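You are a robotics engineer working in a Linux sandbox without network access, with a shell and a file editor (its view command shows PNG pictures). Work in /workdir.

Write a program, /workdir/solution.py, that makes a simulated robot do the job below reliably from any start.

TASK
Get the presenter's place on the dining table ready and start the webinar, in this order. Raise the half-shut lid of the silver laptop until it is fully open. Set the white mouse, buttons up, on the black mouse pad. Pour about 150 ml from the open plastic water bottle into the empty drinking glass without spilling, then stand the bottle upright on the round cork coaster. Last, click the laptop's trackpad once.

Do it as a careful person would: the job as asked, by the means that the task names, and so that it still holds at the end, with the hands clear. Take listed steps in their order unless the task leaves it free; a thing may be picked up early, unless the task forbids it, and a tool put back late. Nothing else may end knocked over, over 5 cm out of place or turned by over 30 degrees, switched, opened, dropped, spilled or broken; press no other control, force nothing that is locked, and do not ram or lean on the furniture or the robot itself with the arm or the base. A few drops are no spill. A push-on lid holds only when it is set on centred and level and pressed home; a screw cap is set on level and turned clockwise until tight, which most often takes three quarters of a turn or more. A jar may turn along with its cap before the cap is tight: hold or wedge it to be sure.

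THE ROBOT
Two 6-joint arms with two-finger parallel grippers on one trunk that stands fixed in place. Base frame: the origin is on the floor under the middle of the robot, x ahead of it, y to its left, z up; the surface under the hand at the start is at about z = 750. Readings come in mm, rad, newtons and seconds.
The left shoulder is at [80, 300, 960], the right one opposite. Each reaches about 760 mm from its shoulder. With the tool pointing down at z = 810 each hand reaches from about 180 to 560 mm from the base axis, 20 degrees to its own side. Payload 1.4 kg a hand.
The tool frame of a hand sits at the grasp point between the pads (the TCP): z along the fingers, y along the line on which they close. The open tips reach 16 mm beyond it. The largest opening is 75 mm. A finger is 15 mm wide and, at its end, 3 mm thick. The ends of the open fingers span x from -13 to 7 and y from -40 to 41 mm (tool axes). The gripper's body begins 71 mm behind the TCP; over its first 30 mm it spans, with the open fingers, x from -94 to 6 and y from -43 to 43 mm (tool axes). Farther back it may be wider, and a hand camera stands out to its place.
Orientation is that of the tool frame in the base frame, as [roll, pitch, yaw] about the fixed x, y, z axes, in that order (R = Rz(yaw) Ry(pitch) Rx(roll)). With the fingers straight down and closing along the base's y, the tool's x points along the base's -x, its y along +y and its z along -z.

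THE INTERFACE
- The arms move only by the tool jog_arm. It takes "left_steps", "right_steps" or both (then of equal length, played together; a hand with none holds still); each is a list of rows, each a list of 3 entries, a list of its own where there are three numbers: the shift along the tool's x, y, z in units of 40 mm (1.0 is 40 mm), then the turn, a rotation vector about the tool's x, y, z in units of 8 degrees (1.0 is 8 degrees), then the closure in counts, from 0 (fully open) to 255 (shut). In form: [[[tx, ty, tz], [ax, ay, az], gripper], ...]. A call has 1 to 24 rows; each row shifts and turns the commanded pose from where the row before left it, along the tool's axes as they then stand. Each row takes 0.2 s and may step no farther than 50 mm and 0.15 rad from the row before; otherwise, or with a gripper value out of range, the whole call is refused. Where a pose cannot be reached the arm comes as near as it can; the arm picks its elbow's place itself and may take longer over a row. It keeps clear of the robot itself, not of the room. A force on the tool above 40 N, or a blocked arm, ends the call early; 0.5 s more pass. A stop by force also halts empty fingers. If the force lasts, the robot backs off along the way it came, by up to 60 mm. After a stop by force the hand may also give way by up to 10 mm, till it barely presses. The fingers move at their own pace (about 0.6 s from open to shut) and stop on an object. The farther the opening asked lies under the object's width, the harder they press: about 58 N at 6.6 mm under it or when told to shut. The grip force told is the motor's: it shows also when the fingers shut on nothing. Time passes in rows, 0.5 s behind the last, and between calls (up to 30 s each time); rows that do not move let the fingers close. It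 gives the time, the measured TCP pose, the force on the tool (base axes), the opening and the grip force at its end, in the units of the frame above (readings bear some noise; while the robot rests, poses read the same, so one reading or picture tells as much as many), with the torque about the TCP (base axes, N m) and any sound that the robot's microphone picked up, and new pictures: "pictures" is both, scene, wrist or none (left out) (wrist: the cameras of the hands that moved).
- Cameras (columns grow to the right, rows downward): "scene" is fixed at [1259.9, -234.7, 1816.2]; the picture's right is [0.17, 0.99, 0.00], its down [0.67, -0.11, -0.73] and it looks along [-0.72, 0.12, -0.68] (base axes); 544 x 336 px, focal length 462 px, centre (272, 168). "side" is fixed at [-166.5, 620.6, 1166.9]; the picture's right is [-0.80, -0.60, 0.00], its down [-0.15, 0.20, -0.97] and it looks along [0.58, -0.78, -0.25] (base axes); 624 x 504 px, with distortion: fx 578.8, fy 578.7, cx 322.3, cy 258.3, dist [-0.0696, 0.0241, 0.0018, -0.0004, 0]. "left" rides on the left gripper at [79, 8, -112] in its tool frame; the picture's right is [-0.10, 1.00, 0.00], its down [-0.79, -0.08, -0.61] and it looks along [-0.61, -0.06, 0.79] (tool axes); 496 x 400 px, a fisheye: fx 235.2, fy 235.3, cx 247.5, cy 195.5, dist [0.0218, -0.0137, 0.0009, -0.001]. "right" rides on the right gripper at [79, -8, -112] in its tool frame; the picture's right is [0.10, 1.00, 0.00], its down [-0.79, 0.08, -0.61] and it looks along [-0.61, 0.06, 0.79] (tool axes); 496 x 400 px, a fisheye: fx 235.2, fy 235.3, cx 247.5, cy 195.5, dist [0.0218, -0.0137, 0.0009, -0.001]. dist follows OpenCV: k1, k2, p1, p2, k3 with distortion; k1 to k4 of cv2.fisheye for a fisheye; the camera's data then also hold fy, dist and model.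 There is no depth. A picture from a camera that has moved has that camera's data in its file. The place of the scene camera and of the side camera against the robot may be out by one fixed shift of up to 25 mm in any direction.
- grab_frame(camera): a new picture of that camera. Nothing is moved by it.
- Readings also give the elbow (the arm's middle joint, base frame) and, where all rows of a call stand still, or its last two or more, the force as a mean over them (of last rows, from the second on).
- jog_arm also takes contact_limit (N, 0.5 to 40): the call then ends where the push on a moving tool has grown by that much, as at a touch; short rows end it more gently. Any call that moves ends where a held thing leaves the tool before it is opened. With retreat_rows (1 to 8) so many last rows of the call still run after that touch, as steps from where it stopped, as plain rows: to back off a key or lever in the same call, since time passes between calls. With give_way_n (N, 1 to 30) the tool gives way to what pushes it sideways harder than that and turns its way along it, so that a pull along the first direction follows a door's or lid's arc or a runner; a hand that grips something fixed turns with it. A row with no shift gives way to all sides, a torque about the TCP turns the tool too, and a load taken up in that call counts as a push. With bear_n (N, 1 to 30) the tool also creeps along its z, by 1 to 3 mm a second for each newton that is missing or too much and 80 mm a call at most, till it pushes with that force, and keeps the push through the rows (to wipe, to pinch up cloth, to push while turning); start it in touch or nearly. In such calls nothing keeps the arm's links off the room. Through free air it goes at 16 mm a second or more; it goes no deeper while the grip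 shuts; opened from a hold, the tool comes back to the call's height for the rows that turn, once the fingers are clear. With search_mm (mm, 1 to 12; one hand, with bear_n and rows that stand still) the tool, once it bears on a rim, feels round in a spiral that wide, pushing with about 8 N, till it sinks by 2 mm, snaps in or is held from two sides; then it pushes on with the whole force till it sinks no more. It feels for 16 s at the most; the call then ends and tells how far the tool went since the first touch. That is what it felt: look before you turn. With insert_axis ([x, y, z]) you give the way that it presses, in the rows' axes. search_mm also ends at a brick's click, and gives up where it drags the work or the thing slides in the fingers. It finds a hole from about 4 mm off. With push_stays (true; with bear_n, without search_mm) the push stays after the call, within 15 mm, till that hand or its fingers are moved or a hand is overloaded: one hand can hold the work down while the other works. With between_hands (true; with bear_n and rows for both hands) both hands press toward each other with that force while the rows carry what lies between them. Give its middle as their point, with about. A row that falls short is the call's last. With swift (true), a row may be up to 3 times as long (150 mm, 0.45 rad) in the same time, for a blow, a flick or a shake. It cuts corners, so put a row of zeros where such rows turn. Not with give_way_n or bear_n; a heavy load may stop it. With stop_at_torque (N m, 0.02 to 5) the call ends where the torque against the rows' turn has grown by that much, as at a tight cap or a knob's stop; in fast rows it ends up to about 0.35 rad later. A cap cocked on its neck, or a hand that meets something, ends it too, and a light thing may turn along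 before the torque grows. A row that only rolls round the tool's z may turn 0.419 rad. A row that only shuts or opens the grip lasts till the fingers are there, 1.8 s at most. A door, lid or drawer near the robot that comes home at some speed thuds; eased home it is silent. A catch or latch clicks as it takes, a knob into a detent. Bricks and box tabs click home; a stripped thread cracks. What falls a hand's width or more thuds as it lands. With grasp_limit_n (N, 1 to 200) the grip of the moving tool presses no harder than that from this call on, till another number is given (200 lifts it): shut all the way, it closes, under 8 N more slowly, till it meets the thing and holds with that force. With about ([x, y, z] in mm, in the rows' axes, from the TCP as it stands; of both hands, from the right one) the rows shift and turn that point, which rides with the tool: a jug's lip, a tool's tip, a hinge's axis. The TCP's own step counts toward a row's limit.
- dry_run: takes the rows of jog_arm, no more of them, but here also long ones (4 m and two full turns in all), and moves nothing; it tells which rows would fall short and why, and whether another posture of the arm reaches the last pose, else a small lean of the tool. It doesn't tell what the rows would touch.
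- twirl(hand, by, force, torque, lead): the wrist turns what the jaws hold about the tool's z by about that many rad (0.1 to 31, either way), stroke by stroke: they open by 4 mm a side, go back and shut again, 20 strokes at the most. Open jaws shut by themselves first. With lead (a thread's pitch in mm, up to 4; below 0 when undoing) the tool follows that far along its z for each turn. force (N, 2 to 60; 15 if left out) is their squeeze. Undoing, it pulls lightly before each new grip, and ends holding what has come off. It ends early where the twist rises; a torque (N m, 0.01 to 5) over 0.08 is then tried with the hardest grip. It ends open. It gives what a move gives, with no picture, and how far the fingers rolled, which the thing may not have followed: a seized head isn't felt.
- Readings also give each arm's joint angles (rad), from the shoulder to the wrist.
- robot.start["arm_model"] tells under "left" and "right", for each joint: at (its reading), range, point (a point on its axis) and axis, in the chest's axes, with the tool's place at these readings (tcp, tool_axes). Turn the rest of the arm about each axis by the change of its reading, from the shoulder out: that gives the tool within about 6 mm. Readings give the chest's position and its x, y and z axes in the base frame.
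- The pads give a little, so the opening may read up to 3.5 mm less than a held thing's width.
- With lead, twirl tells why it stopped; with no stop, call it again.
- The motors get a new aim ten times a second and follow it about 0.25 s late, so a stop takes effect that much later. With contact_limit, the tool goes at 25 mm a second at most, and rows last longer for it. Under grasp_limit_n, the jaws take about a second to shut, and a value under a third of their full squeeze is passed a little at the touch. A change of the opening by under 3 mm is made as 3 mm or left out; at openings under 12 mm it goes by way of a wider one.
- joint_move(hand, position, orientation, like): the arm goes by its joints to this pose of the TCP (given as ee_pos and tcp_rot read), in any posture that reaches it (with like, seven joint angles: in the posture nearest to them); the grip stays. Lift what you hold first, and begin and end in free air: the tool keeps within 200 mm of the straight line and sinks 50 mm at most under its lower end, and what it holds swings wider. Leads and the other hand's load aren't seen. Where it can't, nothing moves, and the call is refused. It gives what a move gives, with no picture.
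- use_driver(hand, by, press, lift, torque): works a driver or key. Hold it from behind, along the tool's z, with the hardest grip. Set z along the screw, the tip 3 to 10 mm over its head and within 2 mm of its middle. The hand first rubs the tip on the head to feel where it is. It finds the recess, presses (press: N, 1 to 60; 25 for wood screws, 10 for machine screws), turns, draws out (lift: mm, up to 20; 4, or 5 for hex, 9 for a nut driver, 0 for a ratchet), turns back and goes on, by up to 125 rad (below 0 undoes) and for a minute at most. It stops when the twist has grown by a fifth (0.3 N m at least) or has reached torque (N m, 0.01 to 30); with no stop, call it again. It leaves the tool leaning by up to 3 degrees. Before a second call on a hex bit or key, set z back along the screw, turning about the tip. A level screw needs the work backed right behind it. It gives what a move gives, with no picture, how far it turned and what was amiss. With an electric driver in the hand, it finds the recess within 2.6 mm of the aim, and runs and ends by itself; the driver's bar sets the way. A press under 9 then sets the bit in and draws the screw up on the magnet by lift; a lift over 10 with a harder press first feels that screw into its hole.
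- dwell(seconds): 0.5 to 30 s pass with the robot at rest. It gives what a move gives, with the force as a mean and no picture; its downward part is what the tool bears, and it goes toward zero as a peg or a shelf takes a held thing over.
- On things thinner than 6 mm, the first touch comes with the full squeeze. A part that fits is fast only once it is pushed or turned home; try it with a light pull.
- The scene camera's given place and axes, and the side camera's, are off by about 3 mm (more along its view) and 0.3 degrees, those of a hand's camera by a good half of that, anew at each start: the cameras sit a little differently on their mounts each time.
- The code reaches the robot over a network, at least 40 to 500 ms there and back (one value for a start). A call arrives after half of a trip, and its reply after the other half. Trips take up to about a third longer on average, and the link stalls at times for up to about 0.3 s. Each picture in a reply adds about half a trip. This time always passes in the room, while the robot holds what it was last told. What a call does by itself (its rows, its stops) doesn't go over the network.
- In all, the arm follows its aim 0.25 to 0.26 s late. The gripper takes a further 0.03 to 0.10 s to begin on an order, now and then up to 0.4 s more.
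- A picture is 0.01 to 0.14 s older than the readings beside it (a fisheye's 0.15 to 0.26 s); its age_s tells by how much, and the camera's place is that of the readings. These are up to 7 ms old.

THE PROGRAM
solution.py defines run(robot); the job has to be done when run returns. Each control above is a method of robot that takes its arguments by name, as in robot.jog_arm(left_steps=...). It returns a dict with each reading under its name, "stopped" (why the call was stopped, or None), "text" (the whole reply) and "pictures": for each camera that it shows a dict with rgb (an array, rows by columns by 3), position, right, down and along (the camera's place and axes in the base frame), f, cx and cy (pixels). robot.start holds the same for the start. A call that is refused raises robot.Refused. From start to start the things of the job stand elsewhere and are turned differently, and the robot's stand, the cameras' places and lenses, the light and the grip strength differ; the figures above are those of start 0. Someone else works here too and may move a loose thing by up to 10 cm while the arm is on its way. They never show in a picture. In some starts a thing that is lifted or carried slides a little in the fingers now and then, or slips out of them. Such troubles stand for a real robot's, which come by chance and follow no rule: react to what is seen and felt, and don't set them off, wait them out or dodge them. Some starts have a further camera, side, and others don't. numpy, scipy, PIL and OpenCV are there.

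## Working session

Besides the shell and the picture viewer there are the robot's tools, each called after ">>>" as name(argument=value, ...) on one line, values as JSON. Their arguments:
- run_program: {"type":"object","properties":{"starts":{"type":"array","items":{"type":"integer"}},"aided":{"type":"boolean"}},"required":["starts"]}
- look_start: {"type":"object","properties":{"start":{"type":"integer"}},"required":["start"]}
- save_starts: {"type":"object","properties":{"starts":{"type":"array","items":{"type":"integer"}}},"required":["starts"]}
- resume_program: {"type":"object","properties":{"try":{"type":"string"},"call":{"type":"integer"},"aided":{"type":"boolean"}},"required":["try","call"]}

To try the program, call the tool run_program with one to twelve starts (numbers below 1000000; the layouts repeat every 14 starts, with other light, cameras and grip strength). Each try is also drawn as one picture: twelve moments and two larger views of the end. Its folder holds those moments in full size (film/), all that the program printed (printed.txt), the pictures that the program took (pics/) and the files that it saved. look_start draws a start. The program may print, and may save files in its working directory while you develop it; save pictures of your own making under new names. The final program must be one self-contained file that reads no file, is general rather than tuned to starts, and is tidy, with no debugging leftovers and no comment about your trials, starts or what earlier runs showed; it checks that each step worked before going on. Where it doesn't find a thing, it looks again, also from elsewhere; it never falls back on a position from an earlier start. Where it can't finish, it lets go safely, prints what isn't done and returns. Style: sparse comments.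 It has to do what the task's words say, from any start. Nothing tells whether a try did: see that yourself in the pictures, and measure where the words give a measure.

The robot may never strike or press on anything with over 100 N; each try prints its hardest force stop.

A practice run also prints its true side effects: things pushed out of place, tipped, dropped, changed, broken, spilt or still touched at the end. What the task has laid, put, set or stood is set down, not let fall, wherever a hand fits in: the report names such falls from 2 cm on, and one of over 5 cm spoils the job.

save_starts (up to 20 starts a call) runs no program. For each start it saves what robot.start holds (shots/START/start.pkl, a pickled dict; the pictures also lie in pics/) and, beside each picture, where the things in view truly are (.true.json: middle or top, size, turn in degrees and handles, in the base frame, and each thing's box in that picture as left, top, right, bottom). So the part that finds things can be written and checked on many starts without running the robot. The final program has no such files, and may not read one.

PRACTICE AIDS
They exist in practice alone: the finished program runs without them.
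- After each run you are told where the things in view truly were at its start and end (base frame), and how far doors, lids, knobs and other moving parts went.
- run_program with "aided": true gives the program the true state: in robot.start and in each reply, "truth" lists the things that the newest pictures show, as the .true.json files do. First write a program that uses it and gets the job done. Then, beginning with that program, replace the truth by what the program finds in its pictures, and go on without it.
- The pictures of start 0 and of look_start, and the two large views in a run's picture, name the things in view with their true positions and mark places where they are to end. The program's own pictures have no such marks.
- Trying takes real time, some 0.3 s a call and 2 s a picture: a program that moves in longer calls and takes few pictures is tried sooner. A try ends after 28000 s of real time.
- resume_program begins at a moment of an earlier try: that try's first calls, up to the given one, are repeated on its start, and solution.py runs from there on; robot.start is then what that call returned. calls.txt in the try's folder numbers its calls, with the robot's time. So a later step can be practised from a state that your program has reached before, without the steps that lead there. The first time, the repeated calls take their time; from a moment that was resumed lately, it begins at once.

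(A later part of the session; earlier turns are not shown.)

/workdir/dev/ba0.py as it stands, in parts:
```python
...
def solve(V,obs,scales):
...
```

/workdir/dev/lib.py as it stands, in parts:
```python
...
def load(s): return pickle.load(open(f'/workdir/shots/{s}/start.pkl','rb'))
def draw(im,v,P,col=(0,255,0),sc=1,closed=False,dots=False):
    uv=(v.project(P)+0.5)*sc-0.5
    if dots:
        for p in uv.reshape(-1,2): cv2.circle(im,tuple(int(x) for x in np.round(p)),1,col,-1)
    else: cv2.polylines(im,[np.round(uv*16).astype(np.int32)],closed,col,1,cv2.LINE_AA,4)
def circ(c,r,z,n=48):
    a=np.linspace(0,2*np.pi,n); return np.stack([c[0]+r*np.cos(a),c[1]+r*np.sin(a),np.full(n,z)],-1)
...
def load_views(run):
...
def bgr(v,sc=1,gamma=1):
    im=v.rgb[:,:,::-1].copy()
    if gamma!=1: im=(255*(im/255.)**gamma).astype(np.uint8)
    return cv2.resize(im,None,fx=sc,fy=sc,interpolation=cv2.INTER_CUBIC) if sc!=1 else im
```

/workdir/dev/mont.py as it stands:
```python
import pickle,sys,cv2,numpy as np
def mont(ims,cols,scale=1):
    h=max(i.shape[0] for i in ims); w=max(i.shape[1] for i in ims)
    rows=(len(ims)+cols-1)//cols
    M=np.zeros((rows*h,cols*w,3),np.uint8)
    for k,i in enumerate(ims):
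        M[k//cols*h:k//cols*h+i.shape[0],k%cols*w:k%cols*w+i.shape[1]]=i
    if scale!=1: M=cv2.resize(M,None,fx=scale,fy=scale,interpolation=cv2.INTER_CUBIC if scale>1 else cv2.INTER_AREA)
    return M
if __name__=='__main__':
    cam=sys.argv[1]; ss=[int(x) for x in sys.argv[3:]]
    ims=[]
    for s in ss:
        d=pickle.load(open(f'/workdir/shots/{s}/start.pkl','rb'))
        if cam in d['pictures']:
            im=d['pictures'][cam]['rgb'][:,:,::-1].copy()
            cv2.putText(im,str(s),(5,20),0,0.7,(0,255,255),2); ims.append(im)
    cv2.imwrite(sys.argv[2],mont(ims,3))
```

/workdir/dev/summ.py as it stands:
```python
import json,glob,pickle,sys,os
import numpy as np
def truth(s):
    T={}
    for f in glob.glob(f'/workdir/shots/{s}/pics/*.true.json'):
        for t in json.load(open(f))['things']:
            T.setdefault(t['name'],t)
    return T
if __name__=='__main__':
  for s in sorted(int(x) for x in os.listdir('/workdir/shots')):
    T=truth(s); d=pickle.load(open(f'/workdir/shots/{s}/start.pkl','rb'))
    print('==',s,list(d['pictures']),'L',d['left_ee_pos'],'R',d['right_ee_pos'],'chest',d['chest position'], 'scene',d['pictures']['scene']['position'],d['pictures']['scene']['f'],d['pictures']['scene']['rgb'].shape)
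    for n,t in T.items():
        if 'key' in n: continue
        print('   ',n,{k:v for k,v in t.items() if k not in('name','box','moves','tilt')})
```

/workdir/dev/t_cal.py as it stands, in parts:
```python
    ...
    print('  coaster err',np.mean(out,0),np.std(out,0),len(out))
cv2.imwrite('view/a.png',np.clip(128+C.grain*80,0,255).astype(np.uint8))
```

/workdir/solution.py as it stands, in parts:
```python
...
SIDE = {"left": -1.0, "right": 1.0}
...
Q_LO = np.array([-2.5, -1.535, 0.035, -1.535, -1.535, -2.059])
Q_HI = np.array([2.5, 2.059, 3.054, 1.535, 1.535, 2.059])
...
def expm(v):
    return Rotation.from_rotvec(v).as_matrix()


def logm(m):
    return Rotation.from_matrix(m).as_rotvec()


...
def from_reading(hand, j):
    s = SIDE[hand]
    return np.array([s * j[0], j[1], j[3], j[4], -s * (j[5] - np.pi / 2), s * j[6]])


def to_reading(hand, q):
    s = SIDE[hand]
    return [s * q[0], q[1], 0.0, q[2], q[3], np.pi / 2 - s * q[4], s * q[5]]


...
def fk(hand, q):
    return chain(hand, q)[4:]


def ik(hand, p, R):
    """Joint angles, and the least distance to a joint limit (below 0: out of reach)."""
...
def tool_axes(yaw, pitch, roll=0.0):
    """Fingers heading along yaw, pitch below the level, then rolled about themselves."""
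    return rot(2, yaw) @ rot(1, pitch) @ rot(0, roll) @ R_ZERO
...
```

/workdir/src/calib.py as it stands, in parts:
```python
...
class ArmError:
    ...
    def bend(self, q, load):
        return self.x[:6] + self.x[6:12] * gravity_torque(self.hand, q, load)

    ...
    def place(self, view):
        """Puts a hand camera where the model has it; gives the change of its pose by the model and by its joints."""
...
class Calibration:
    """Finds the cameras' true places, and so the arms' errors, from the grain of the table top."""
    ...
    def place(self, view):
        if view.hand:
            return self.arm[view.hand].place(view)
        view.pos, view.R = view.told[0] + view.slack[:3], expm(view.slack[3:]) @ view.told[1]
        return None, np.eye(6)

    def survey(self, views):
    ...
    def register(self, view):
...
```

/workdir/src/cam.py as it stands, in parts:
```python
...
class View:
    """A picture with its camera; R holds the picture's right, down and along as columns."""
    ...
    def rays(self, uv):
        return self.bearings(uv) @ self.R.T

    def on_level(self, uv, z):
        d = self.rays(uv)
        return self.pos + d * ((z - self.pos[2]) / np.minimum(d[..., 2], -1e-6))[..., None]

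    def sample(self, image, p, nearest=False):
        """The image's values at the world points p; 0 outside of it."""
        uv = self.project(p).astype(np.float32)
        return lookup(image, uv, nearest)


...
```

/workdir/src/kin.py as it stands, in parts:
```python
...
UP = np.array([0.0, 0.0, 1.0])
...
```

```bash
cd /workdir; cat > src/rig.py <<'E'
STILL = [0.0, 0.0, 0.0]


class Trouble(Exception):
    """A step that could not be done."""


class Rig:
    """Moves the arms in true coordinates, making up for their errors."""

    def __init__(self, robot):
        self.robot, self.read = robot, robot.start
        self.cal = Calibration()
        self.aim = {hand: self.told(hand) for hand in SIDE}
        self.grip = dict.fromkeys(SIDE, 0)
        self.load = dict.fromkeys(SIDE, 0.0)
        self.adrift = set()

    def told(self, hand):
        return np.array(self.read[hand + "_ee_pos"]), Rotation.from_euler("xyz", self.read[hand + "_tcp_rot"]).as_matrix()

    def motors(self, hand):
        return from_reading(hand, self.read[hand + "_joint angles"])

    def pose(self, hand):
        p0, R0 = fk(hand, self.motors(hand))
        p, R = self.cal.arm[hand].pose(self.motors(hand), self.load[hand])
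        return p + self.told(hand)[0] - p0, R

    def joints(self, hand):
        return ik(hand, *self.pose(hand))[0]

    def gap(self, hand):
        return self.read[hand + "_finger_gap"]

    def wrap(self, name, pic):
        if name in SIDE:
            return View(pic, name, self.motors(name), self.load[name], self.gap(name))
        return View(pic)

    def snap(self, name):
        view = self.wrap(name, self.robot.grab_frame(camera=name)["pictures"][name])
        self.cal.place(view)
        return view

    def look(self, name):
        view = self.snap(name)
        self.cal.register(view)
        return view

    def jog(self, hand, poses, rest=0, **options):
        """Sends the motors' poses as rows; gives why the call stopped, or None."""
        rows = []
        p0, R0 = self.aim[hand]
        for p, R in poses:
            rows.append([(R0.T @ (p - p0) / 40).tolist(), (logm(R0.T @ R) / np.radians(8)).tolist(), self.grip[hand]])
            p0, R0 = p, R
        rows += [[STILL, STILL, self.grip[hand]]] * rest
        self.read = self.robot.jog_arm(**{hand + "_steps": rows}, **options)
        self.aim[hand] = p0, R0
        if self.read["stopped"]:
            self.aim[hand] = self.told(hand)
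            self.adrift.add(hand)
        return self.read["stopped"]

    def anchor(self, hand):
        """After a stop the robot's own aim is unknown; a joint move on the spot sets it anew."""
        if hand in self.adrift:
            p, R = self.aim[hand]
            try:
                self.read = self.robot.joint_move(hand=hand, position=p.tolist(), like=to_reading(hand, self.motors(hand)),
                                                  orientation=Rotation.from_matrix(R).as_euler("xyz").tolist())
                self.adrift.discard(hand)
            except self.robot.Refused:
                pass

    def command(self, hand, q):
        arm = self.cal.arm[hand]
        p, R = fk(hand, q)
        q = ik(hand, p - arm.x[12:15], R)[0]
        return np.clip(q - arm.bend(q, self.load[hand]), Q_LO, Q_HI)

    def glide(self, hand, path, speed=170.0, turn=0.55, ease=False, keep_trim=False, rest=1, **options):
        """Follows a path of true joint angles at so many mm and rad a second."""
        path = densify(path)
        P, R = fk(hand, path)
        took = np.maximum(np.linalg.norm(np.diff(P, axis=0), axis=1) / speed, np.abs(np.diff(path, axis=0)).max(1) / (1.3 * turn))
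        took = np.maximum(took, np.linalg.norm(logm(np.swapaxes(R[:-1], 1, 2) @ R[1:]), axis=1) / turn)
        clock = np.r_[0, np.cumsum(took + 1e-9)]
        trim = ik(hand, *self.aim[hand])[0] - self.command(hand, path[0])
        rows = max(int(np.ceil(clock[-1] / 0.2 * (1.5 if ease else 1))), 2 if ease else 1, int(np.abs(trim).max() / 0.02) + 1)
        calls = int(np.ceil(rows / (24 - rest)))
        for k in range(calls):
            s = np.linspace(0, 1, int(np.ceil(rows / calls)) + 1)[1:]
            s = (k + (s * s * (3 - 2 * s) if ease else s)) / calls
            Q = np.stack([np.interp(s * clock[-1], clock, c) for c in path.T], -1)
            Q = [self.command(hand, q) + trim * (1 if keep_trim else 1 - t) for q, t in zip(Q, s)]
            if self.jog(hand, zip(*fk(hand, np.clip(Q, Q_LO, Q_HI))), rest if k == calls - 1 else 0, **options):
                break
        return self.read["stopped"]

    def settle(self, hand, p, R, tolerance=1.2, tries=4):
        """Nudges the aim till the tool truly is at the pose; friction holds the joints back."""
        goal = ik(hand, p, R)[0]
        for _ in range(tries):
            here, axes = self.pose(hand)
            if np.linalg.norm(here - p) + 60 * np.linalg.norm(logm(axes.T @ R)) < tolerance + 0.5:
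                break
            q = ik(hand, *self.aim[hand])[0] + 0.85 * np.clip(goal - self.joints(hand), -0.03, 0.03)
            if self.jog(hand, [fk(hand, np.clip(q, Q_LO, Q_HI))], 1):
                break
        return np.linalg.norm(self.pose(hand)[0] - p)

    def fingers(self, hand, opening, **options):
        self.grip[hand] = int(np.clip(255 * (1 - opening / 75), 0, 255))
        self.jog(hand, [], 3, **options)
        return self.gap(hand)


def densify(path, step=0.03):
    path = np.asarray(path, float)
    parts = [np.linspace(a, b, int(np.abs(b - a).max() / step) + 2)[1:] for a, b in zip(path[:-1], path[1:])]
    return np.concatenate([path[:1]] + parts)


def straight(hand, start, end, step=10.0):
    """Joint angles along a straight move between two poses, and their least distance to a limit."""
    turn = logm(start[1].T @ end[1])
    s = np.linspace(0, 1, int(max(np.linalg.norm(end[0] - start[0]), 150 * np.linalg.norm(turn)) / step) + 2)[:, None]
    q, margin = ik(hand, start[0] + s * (end[0] - start[0]), start[1] @ expm(s * turn))
    return q, margin.min()
E
cat > dev/logwrap.py <<'E'


import pickle as _pickle
class _Log:
    def __init__(self, robot):
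        self._r=robot; self.start=robot.start; self.Refused=robot.Refused; self.log=[('start',None,robot.start)]; self.notes=[]
    def __getattr__(self,name):
        f=getattr(self._r,name)
        def call(**k):
            r=f(**k); self.log.append((name,k,r)); return r
        return call
_run=run
def run(robot):
    L=_Log(robot)
    try: _run(L)
    finally:
        _pickle.dump(L.log,open('log.pkl','wb')); _pickle.dump(L.notes,open('notes.pkl','wb'))
E
cat > dev/build.sh <<'E'
#!/bin/bash
# usage: build.sh [exp file]   (no argument: logged build; "final": plain build)
cd /workdir; : > solution.py; first=1
for f in $(cat src/ORDER); do [ -f src/$f.py ] || continue; [ $first = 1 ] || printf '\n\n' >> solution.py; first=0; cat src/$f.py >> solution.py; done
if [ "$1" != final ]; then [ -n "$1" ] && cat $1 >> solution.py; cat dev/logwrap.py >> solution.py; fi
python3 -m py_compile solution.py && wc -l solution.py
E
chmod +x dev/build.sh
cat > exp/common.py <<'E'

np.set_printoptions(precision=2,suppress=True,linewidth=200)
SURVEY=np.array([[0,-0.25,1.75,1.3,0,0],[0.45,-0.2,1.7,1.35,-0.25,-0.5],[0.75,0.2,1.25,1.35,-0.2,0.7],[0.1,0.25,1.25,1.35,0.3,-0.9],[-0.15,0.1,1.45,1.25,0.2,0.6]])
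def mirror(h,q): return np.array(q)*[SIDE[h],1,1,1,SIDE[h],SIDE[h]]
def do_survey(g):
    V=[g.wrap(n,p) for n,p in g.robot.start['pictures'].items()]
    for h in SIDE:
        p,R=g.pose(h); g.glide(h,straight(h,(p,R),(p+[-15,0,100],tool_axes(0,1.45)))[0])
        for q in SURVEY:
            g.glide(h,[g.joints(h),mirror(h,q)]); V.append(g.snap(h))
        g.glide(h,[g.joints(h),mirror(h,[-0.3,-0.5,1.95,1.2,0,0])])
    V.append(g.snap('scene'))
    g.cal.survey(V); print([v.matched for v in V])
    return V
E
cat > exp/e3.py <<'E'
def run(robot):
    g=Rig(robot); V=do_survey(g)
    def go(h,p,R):
        q,m=ik(h,np.array(p,float),R); assert m>0.03,(h,p,m,q)
        g.glide(h,[g.joints(h),q]); e0=g.pose(h)[0]-p; n=len(robot.log); e=g.settle(h,np.array(p,float),R); print(h,e0,round(e,1),len(robot.log)-n)
    go('left',[330,130,1060],tool_axes(-1.3,0.75,-0.0))
    for roll in(0,-1.57,1.57):
        go('right',[400,-70,1030],tool_axes(0.3,0.9,roll)); g.look('left'); 
        g.fingers('right',0); g.look('left'); g.look('right'); g.fingers('right',75)
    go('right',[330,-80,1060],tool_axes(1.1,0.3,0)); g.look('left')
    for o in(60,45,30,15): print(o,g.fingers('right',o))
    g.look('left')
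    g.adrift.add('right'); p=g.told('right')[0]; t=g.read['time_s']; g.anchor('right'); print('anchor',g.adrift,g.told('right')[0]-p,g.read['time_s']-t)
E
cat exp/common.py exp/e3.py > exp/_t.py; dev/build.sh exp/_t.py; python3 - <<'E'
exec(open('/workdir/dev/lib.py').read());exec(open('/workdir/exp/common.py').read())
for q in SURVEY: p,R=fk('right',q);print(p,p+R@[79,0,-112],R@[-.61,0,.79])
print(ik('left',np.array([330,130,1060.]),tool_axes(-1.3,0.75)),[ik('right',np.array([400,-70,1030.]),tool_axes(0.3,0.9,r)) for r in(0,-1.57,1.57)],ik('right',np.array([330,-80,1060.]),tool_axes(1.1,0.3)))
E
```

```text
561 solution.py
[ 293.87 -300.   1051.82] [ 181.91 -300.   1130.88] [ 0.84  0.   -0.54]
[ 300.02 -252.45 1064.61] [ 213.62 -304.17 1157.59] [ 0.64  0.41 -0.65]
[ 325.53  -59.82 1067.95] [ 210.28  -68.61 1141.61] [ 0.86  0.06 -0.5 ]
[ 425.67 -247.01 1052.31] [ 362.7  -346.01 1123.16] [ 0.47  0.74 -0.48]
[ 398.4  -293.11 1056.96] [ 301.57 -256.76 1146.89] [ 0.72 -0.29 -0.63]
(array([-0.32, -0.18,  1.79,  0.99, -0.65,  0.79]), np.float64(0.5476826390326985)) [(array([ 0.65,  0.11,  1.6 ,  0.79, -0.22,  0.28]), np.float64(0.7465058615207948)), (array([ 0.81,  0.07,  1.75,  0.72, -0.31, -1.15]), np.float64(0.8179744683135514)), (array([ 0.55, -0.07,  1.9 ,  0.66, -0.16,  1.77]), np.float64(0.2880914304443676))] (array([ 0.42, -0.46,  2.34,  0.07,  0.65, -0.24]), np.float64(0.7111201879287719))
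```

>>> run_program(starts=[9])

```text
start 9: the program ran to its end; ended at 89 s after 58 calls; force stops 0; side effects: none; picture: runs/004_start9/film.png
truly, at the start (base frame, mm): laptop lid middle [696.0, 111.0, 847.0], turned to 44.8 degrees (shut 0.0, open 105.0); computer mouse middle [427.0, -6.0, 764.0], turned -104.0 degrees; mouse pad middle [424.0, 202.0, 762.0], turned 0.0 degrees; water bottle middle [599.0, -141.0, 856.0], turned -99.0 degrees; drinking glass middle [402.0, -96.0, 805.0], turned 88.0 degrees; cork coaster middle [550.0, -287.0, 753.0], turned 76.0 degrees; trackpad middle [751.0, 209.0, 765.0], slid to -0.0 (shut 0.0, open 1.0); right arrow key middle [606.0, 215.0, 764.0], slid to -0.0 (shut 0.0, open 2.0); right shift key middle [607.0, 192.0, 764.0], slid to -0.0 (shut 0.0, open 2.0); down arrow key middle [623.0, 205.0, 764.0], slid to -0.0 (shut 0.0, open 2.0); up arrow key middle [639.0, 196.0, 764.0], slid to -0.0 (shut 0.0, open 2.0); slash key middle [634.0, 177.0, 764.0], slid to -0.0 (shut 0.0, open 2.0); lid middle [650.0, -400.0, 756.0], turned 0.0 degrees; right mouse button middle [448.0, -27.0, 767.0], slid to -0.0 (shut 0.0, open 1.0); left arrow key middle [656.0, 187.0, 764.0], slid to -0.0 (shut 0.0, open 2.0); left mouse button middle [456.0, 3.0, 767.0], slid to -0.0 (shut 0.0, open 1.0)
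truly, at the end (base frame, mm): laptop lid middle [696.0, 111.0, 847.0], turned to 44.8 degrees (shut 0.0, open 105.0); computer mouse middle [427.0, -6.0, 764.0], turned -104.0 degrees; mouse pad middle [424.0, 202.0, 762.0], turned 0.0 degrees; water bottle middle [599.0, -141.0, 856.0], turned -99.0 degrees; drinking glass middle [402.0, -96.0, 805.0], turned 88.0 degrees; cork coaster middle [550.0, -287.0, 753.0], turned 76.0 degrees; trackpad middle [751.0, 209.0, 765.0], slid to -0.0 (shut 0.0, open 1.0); right mouse button middle [448.0, -27.0, 767.0], slid to -0.0 (shut 0.0, open 1.0); left mouse button middle [456.0, 3.0, 767.0], slid to -0.0 (shut 0.0, open 1.0); delete key middle [573.0, 145.0, 764.0], slid to -0.0 (shut 0.0, open 2.0); backslash key middle [578.0, 165.0, 764.0], slid to -0.0 (shut 0.0, open 2.0); enter key middle [593.0, 178.0, 764.0], slid to -0.0 (shut 0.0, open 2.0); right shift key middle [607.0, 192.0, 764.0], slid to -0.0 (shut 0.0, open 2.0); quote key middle [616.0, 165.0, 764.0], slid to -0.0 (shut 0.0, open 2.0); right arrow key middle [606.0, 215.0, 764.0], slid to -0.0 (shut 0.0, open 2.0); down arrow key middle [623.0, 205.0, 764.0], slid to -0.0 (shut 0.0, open 2.0)
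truly, parts that move: laptop lid turns from 0 (shut) to 105 (open) degrees: 44.8 at the start, 44.8 to 44.8 on the way, 44.8 at the end; trackpad slides from 0 (shut) to 1 (open) mm: -0 at the start, -0 to -0 on the way, -0 at the end; right arrow key slides from 0 (shut) to 2 (open) mm: -0 at the start, -0 to -0 on the way, -0 at the end; right shift key slides from 0 (shut) to 2 (open) mm: -0 at the start, -0 to -0 on the way, -0 at the end; down arrow key slides from 0 (shut) to 2 (open) mm: -0 at the start, -0 to -0 on the way, -0 at the end; up arrow key slides from 0 (shut) to 2 (open) mm: -0 at the start, -0 to -0 on the way, -0 at the end; slash key slides from 0 (shut) to 2 (open) mm: -0 at the start, -0 to -0 on the way, -0 at the end; right mouse button slides from 0 (shut) to 1 (open) mm: -0 at the start, -0 to -0 on the way, -0 at the end
[71, 46, 36, 26, 39, 35, 58, 40, 35, 70, 73, 71, 50, 79, 71]
left [-1.96  2.84 -3.47] 1.2 1
right [-2.98 -3.92 -1.94] 1.3 1
right [ 1.91  0.1  -2.44] 0.6 1
right [ 1.19  0.47 -1.55] 0.7 2
right [0.81 0.72 0.08] 1.1 0
60 60.8
45 44.8
30 29.7
15 14.6
anchor set() [-0.2  0.2  0.1] 1.0999999999999943
```

```bash
cd /workdir; cat > dev/grip.py <<'E'
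exec(open('/workdir/dev/lib.py').read())
V=load_views('004_start9');C=Calibration();C.survey(V[:15]);ims=[]
L=[v for v in V[15:] if v.hand=='left']
for v in V[15:]: C.register(v)
out=[]
for v in L:
    p,R=C.arm['right'].pose(from_reading('right',v.reading['right_joint angles']),0)
    c=R.T@(v.pos-p);print(c,v.reading['right_finger_gap'])
    # plane through the roll axis, facing the camera best
    if abs(c[1])>abs(c[0]): A=np.array([1.,0,0]);o=np.zeros(3);lab='x'
    else: A=np.array([0,1.,0]);o=np.array([-30.,0,0]);lab='y'
    u,w=np.meshgrid(np.arange(-150,130,.6),np.arange(-290,40,.6))
    P=p+(o+u[...,None]*A+w[...,None]*UP)@R.T
    im=v.sample(bgr(v,1,.55),P)
    for a in range(-150,130,25): cv2.line(im,(int((a+150)/.6),0),(int((a+150)/.6),im.shape[0]),(0,255,0) if a else (0,0,255),1) if a%50==0 else None;cv2.putText(im,str(a),(int((a+150)/.6),10),0,.35,(0,0,255))
    for a in range(-250,40,50): cv2.line(im,(0,int((a+290)/.6)),(im.shape[1],int((a+290)/.6)),(0,255,0),1);cv2.putText(im,str(a),(0,int((a+290)/.6)),0,.35,(0,0,255))
    cv2.putText(im,lab+str(c.round()),(20,30),0,.5,(255,0,0),2);ims.append(im);out.append((v,p,R))
cv2.imwrite('view/a.png',mont(ims,4))
E
python3 dev/grip.py
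```

```text
[-32.672 347.619 -34.041] 75.0
[-28.9   347.559 -33.859] 0.0
[-348.625  -31.909  -33.453] 75.0
[-348.011  -32.824  -33.896] 0.0
[347.386  33.905 -33.258] 74.8
[347.981  30.909 -33.005] 0.0
[-103.775  182.722  273.24 ] 74.8
[-103.48   180.937  273.695] 14.6
```

View /workdir/view/a.png

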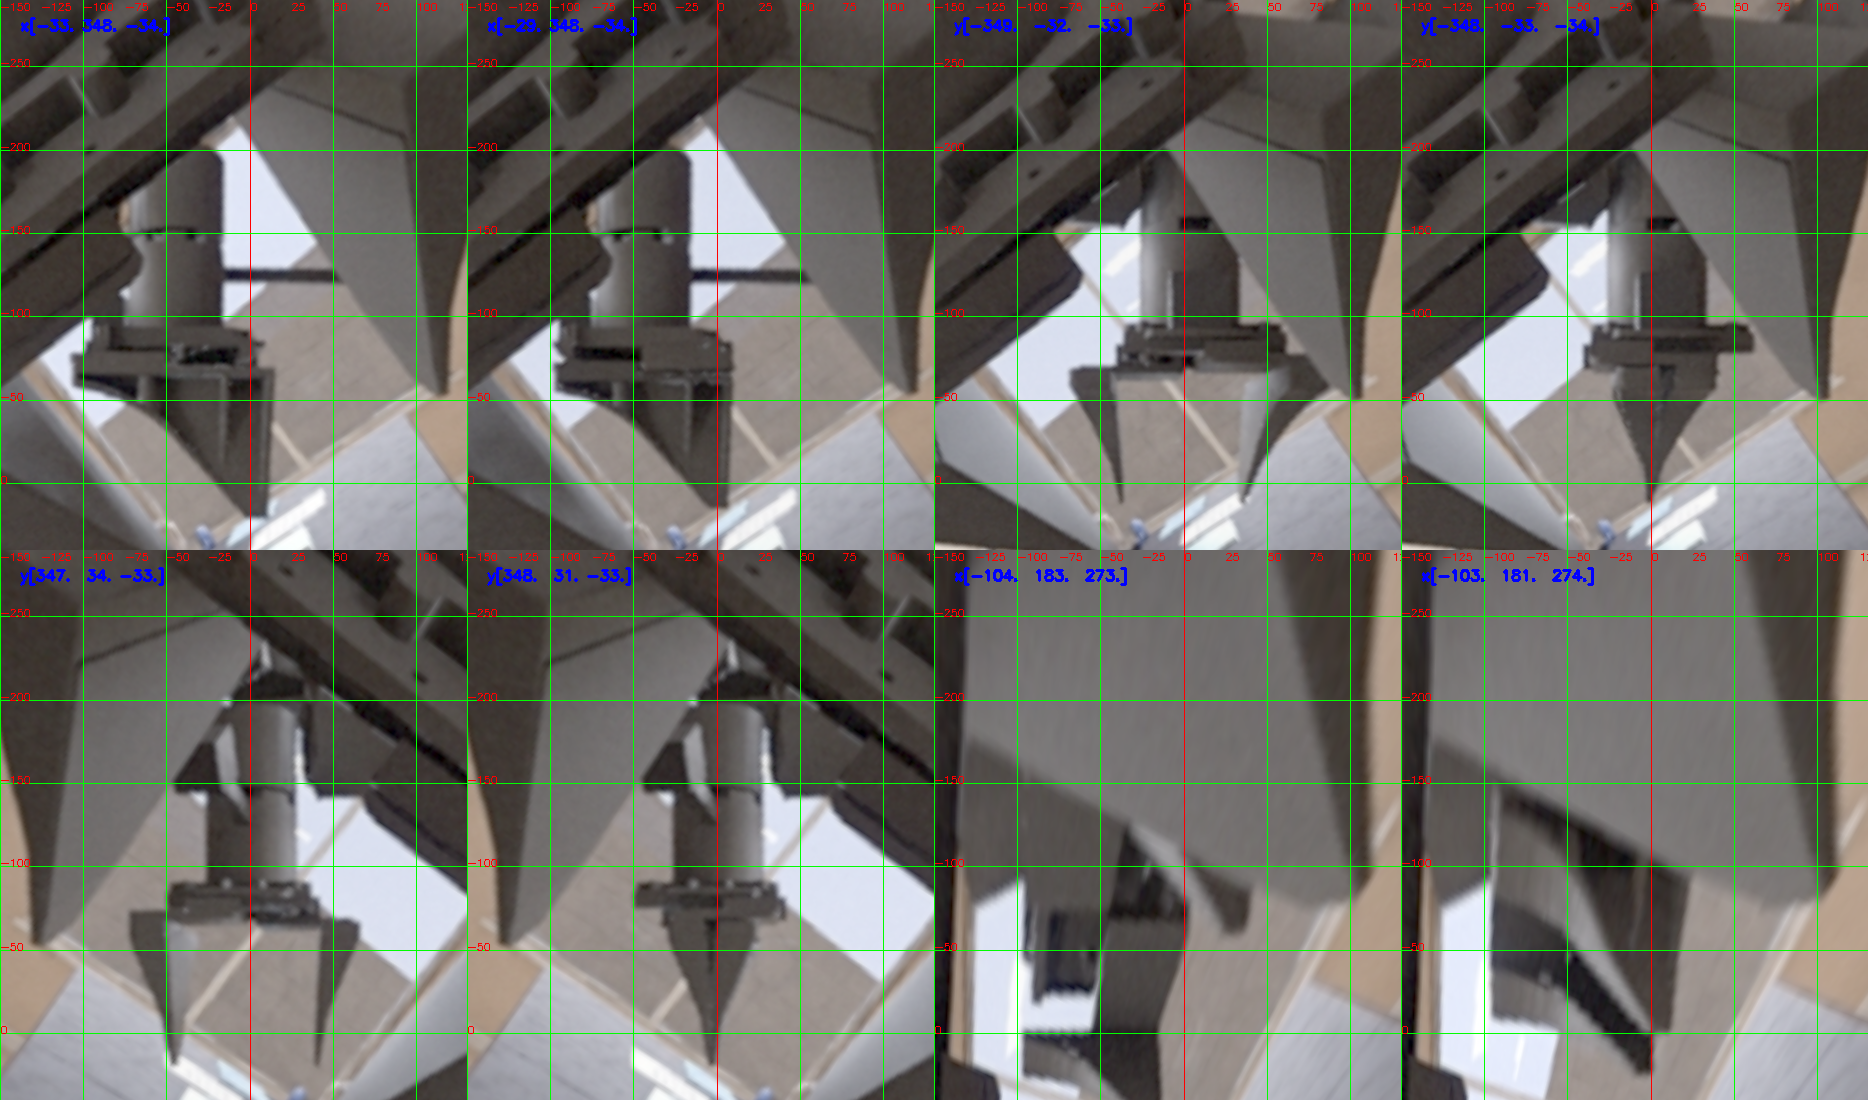

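```bash
cd /workdir; cat > dev/m1.py <<'E'
exec(open('/workdir/dev/lib.py').read())
V=load_views('004_start9');C=Calibration();C.survey(V[:15]);ims=[];T=truth(9)
def box(lo,hi):
    c=np.array([[lo[0],lo[1]],[hi[0],lo[1]],[hi[0],hi[1]],[lo[0],hi[1]],[lo[0],lo[1]]])
    return [np.concatenate([np.linspace([*c[i],z],[*c[i+1],z],15) for i in range(4)]) for z in(lo[2],hi[2])]
for v in [V[i] for i in(14,3,6,11,12,9)]:
    im=bgr(v,1.3,.7)
    for P in box((-120,-400,833),(130,400,893)): draw(im,v,P,sc=1.3)
    for z,r in((750,180),(1000,170),(1130,150)): draw(im,v,circ((860,-150),r,z),(0,0,255),sc=1.3)
    ims.append(im)
cv2.imwrite('view/a.png',mont(ims,3))
E
python3 dev/m1.py
```

```text
(no output)
```

View /workdir/view/a.png

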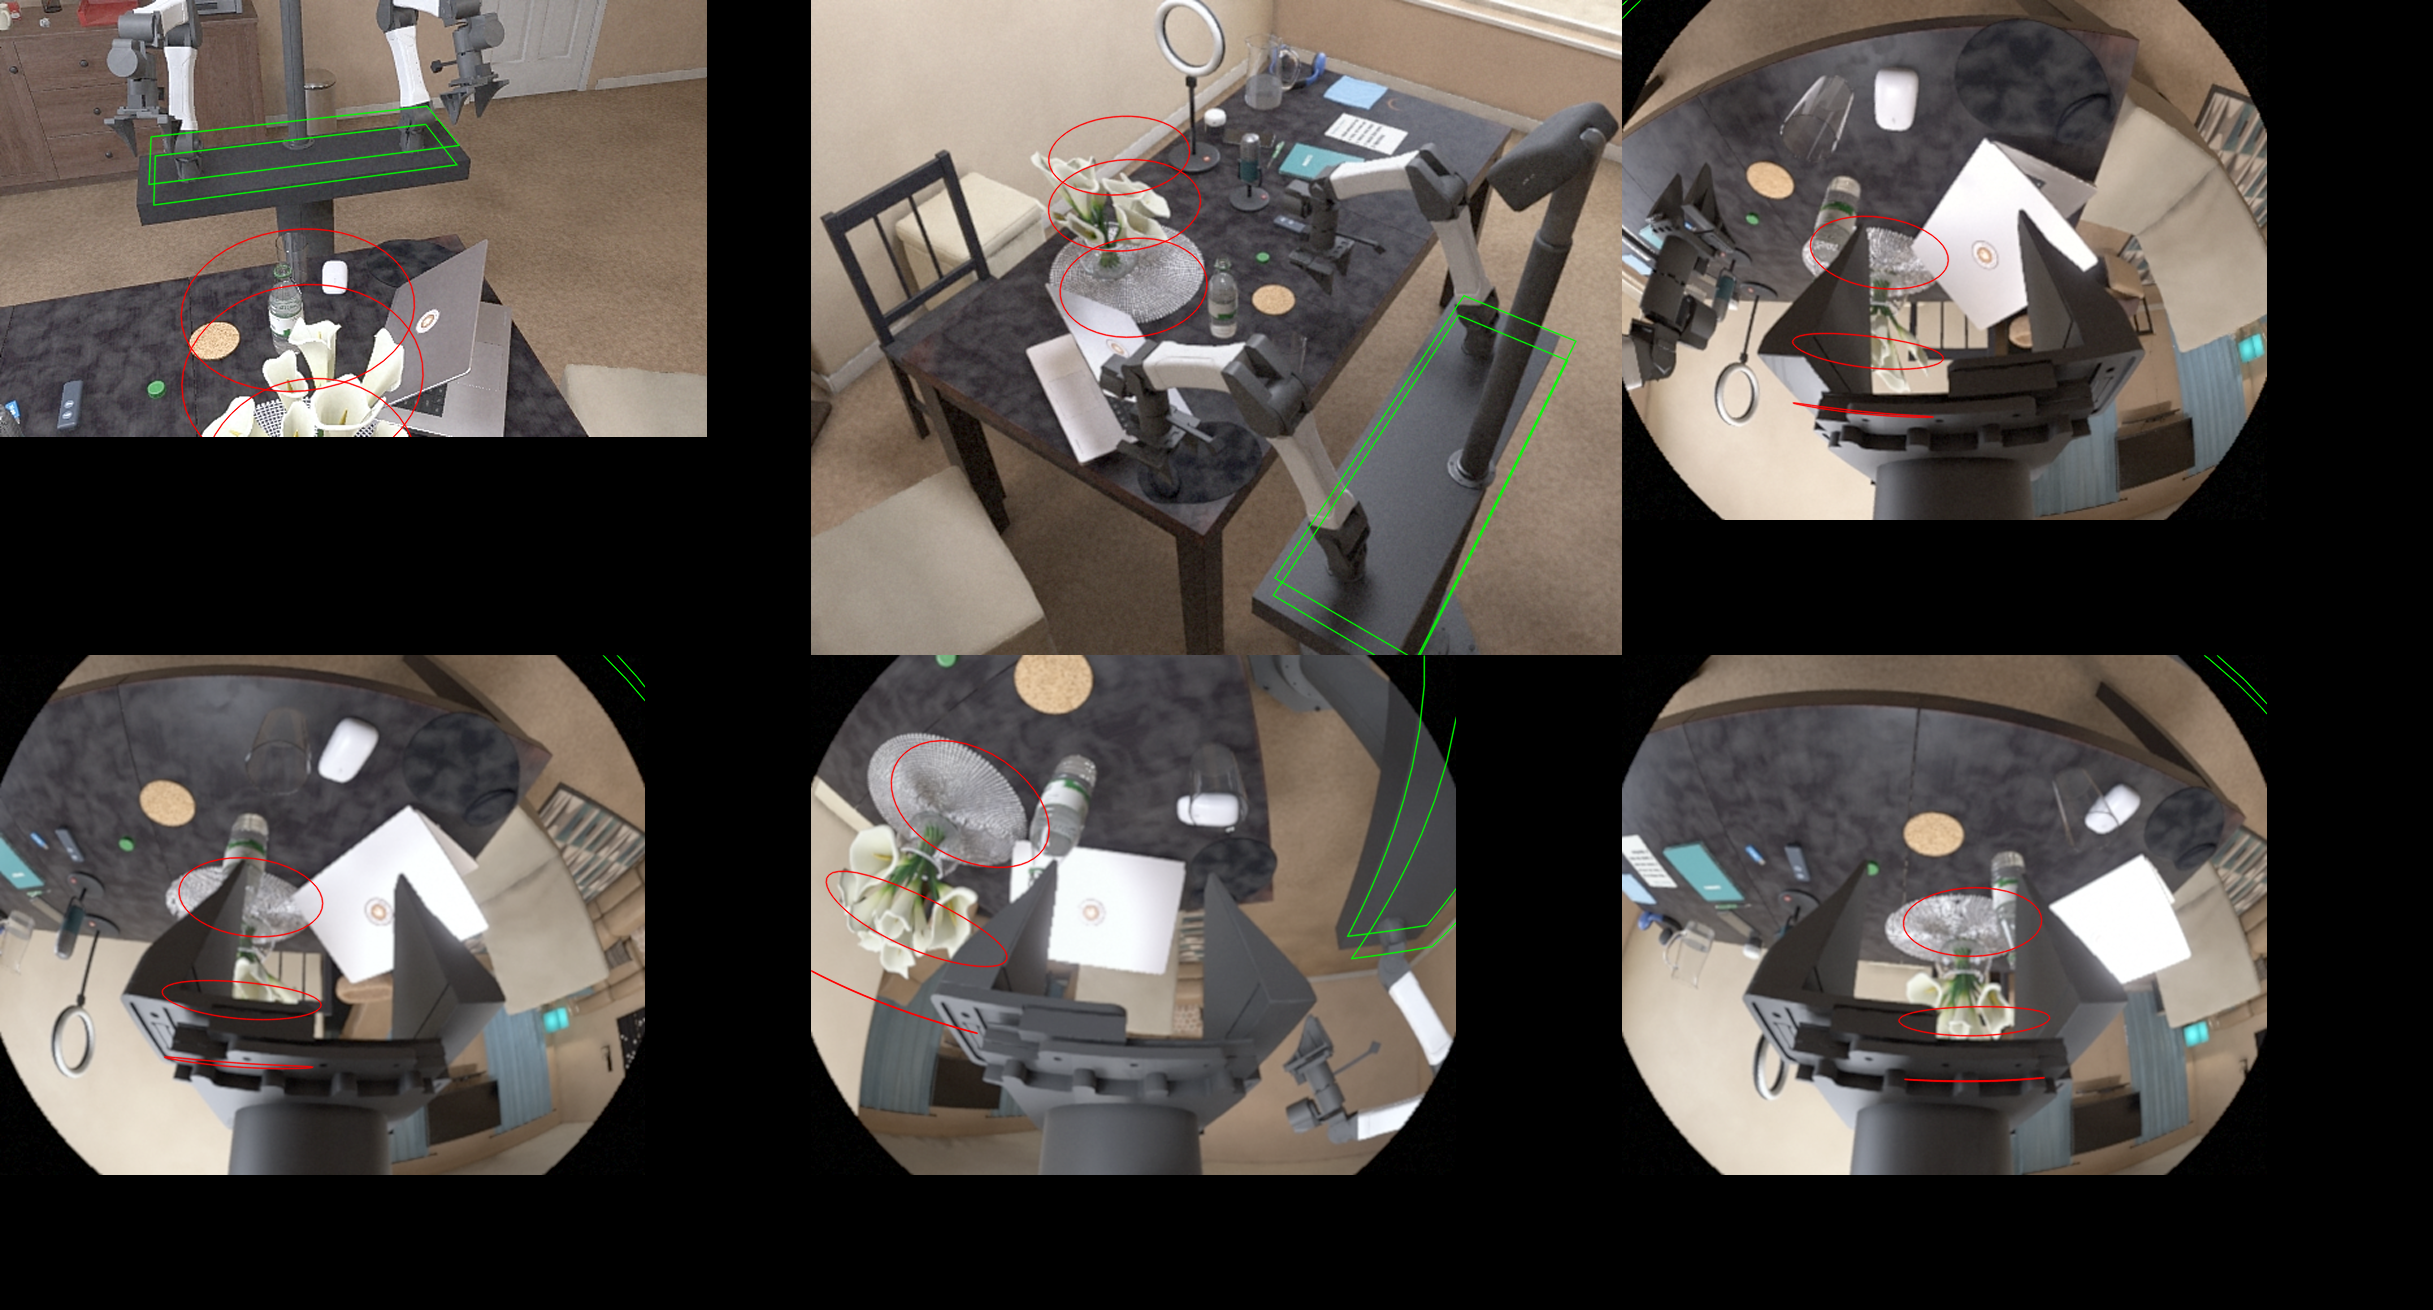

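```bash
cd /workdir; cat > dev/m2.py <<'E'
exec(open('/workdir/dev/lib.py').read())
V=load_views('004_start9');C=Calibration();C.survey(V[:15])
def tri(obs):
    A=np.zeros((3,3));b=np.zeros(3)
    for v,uv in obs:
        d=v.rays(np.array(uv)/1.3);M=np.eye(3)-np.outer(d,d);A+=M;b+=M@v.pos
    return np.linalg.solve(A,b)
p=tri([(V[14],(469,162)),(V[3],(1253-811,598))]);print(p,tri([(V[14],(468,178)),(V[3],(1253-811,612))]))
print(V[14].on_level(np.array([(137,207),(141,224)])/1.3,p[2]),V[3].on_level(np.array([(1565-811,335)])/1.3,p[2]))
print('doily',V[3].on_level(np.array([(1049-811,280),(1205-811,268),(1130-811,322)])/1.3,750))
E
python3 dev/m2.py
```

```text
[150.498 428.22  847.08 ] [150.283 429.651 796.664]
[[ 153.93  -434.631  847.08 ]
 [ 228.251 -423.04   847.08 ]] [[ -94.361 -455.474  847.08 ]]
doily [[1043.942  -47.493  750.   ]
 [ 745.823 -295.84   750.   ]
 [ 784.656  -41.241  750.   ]]
```

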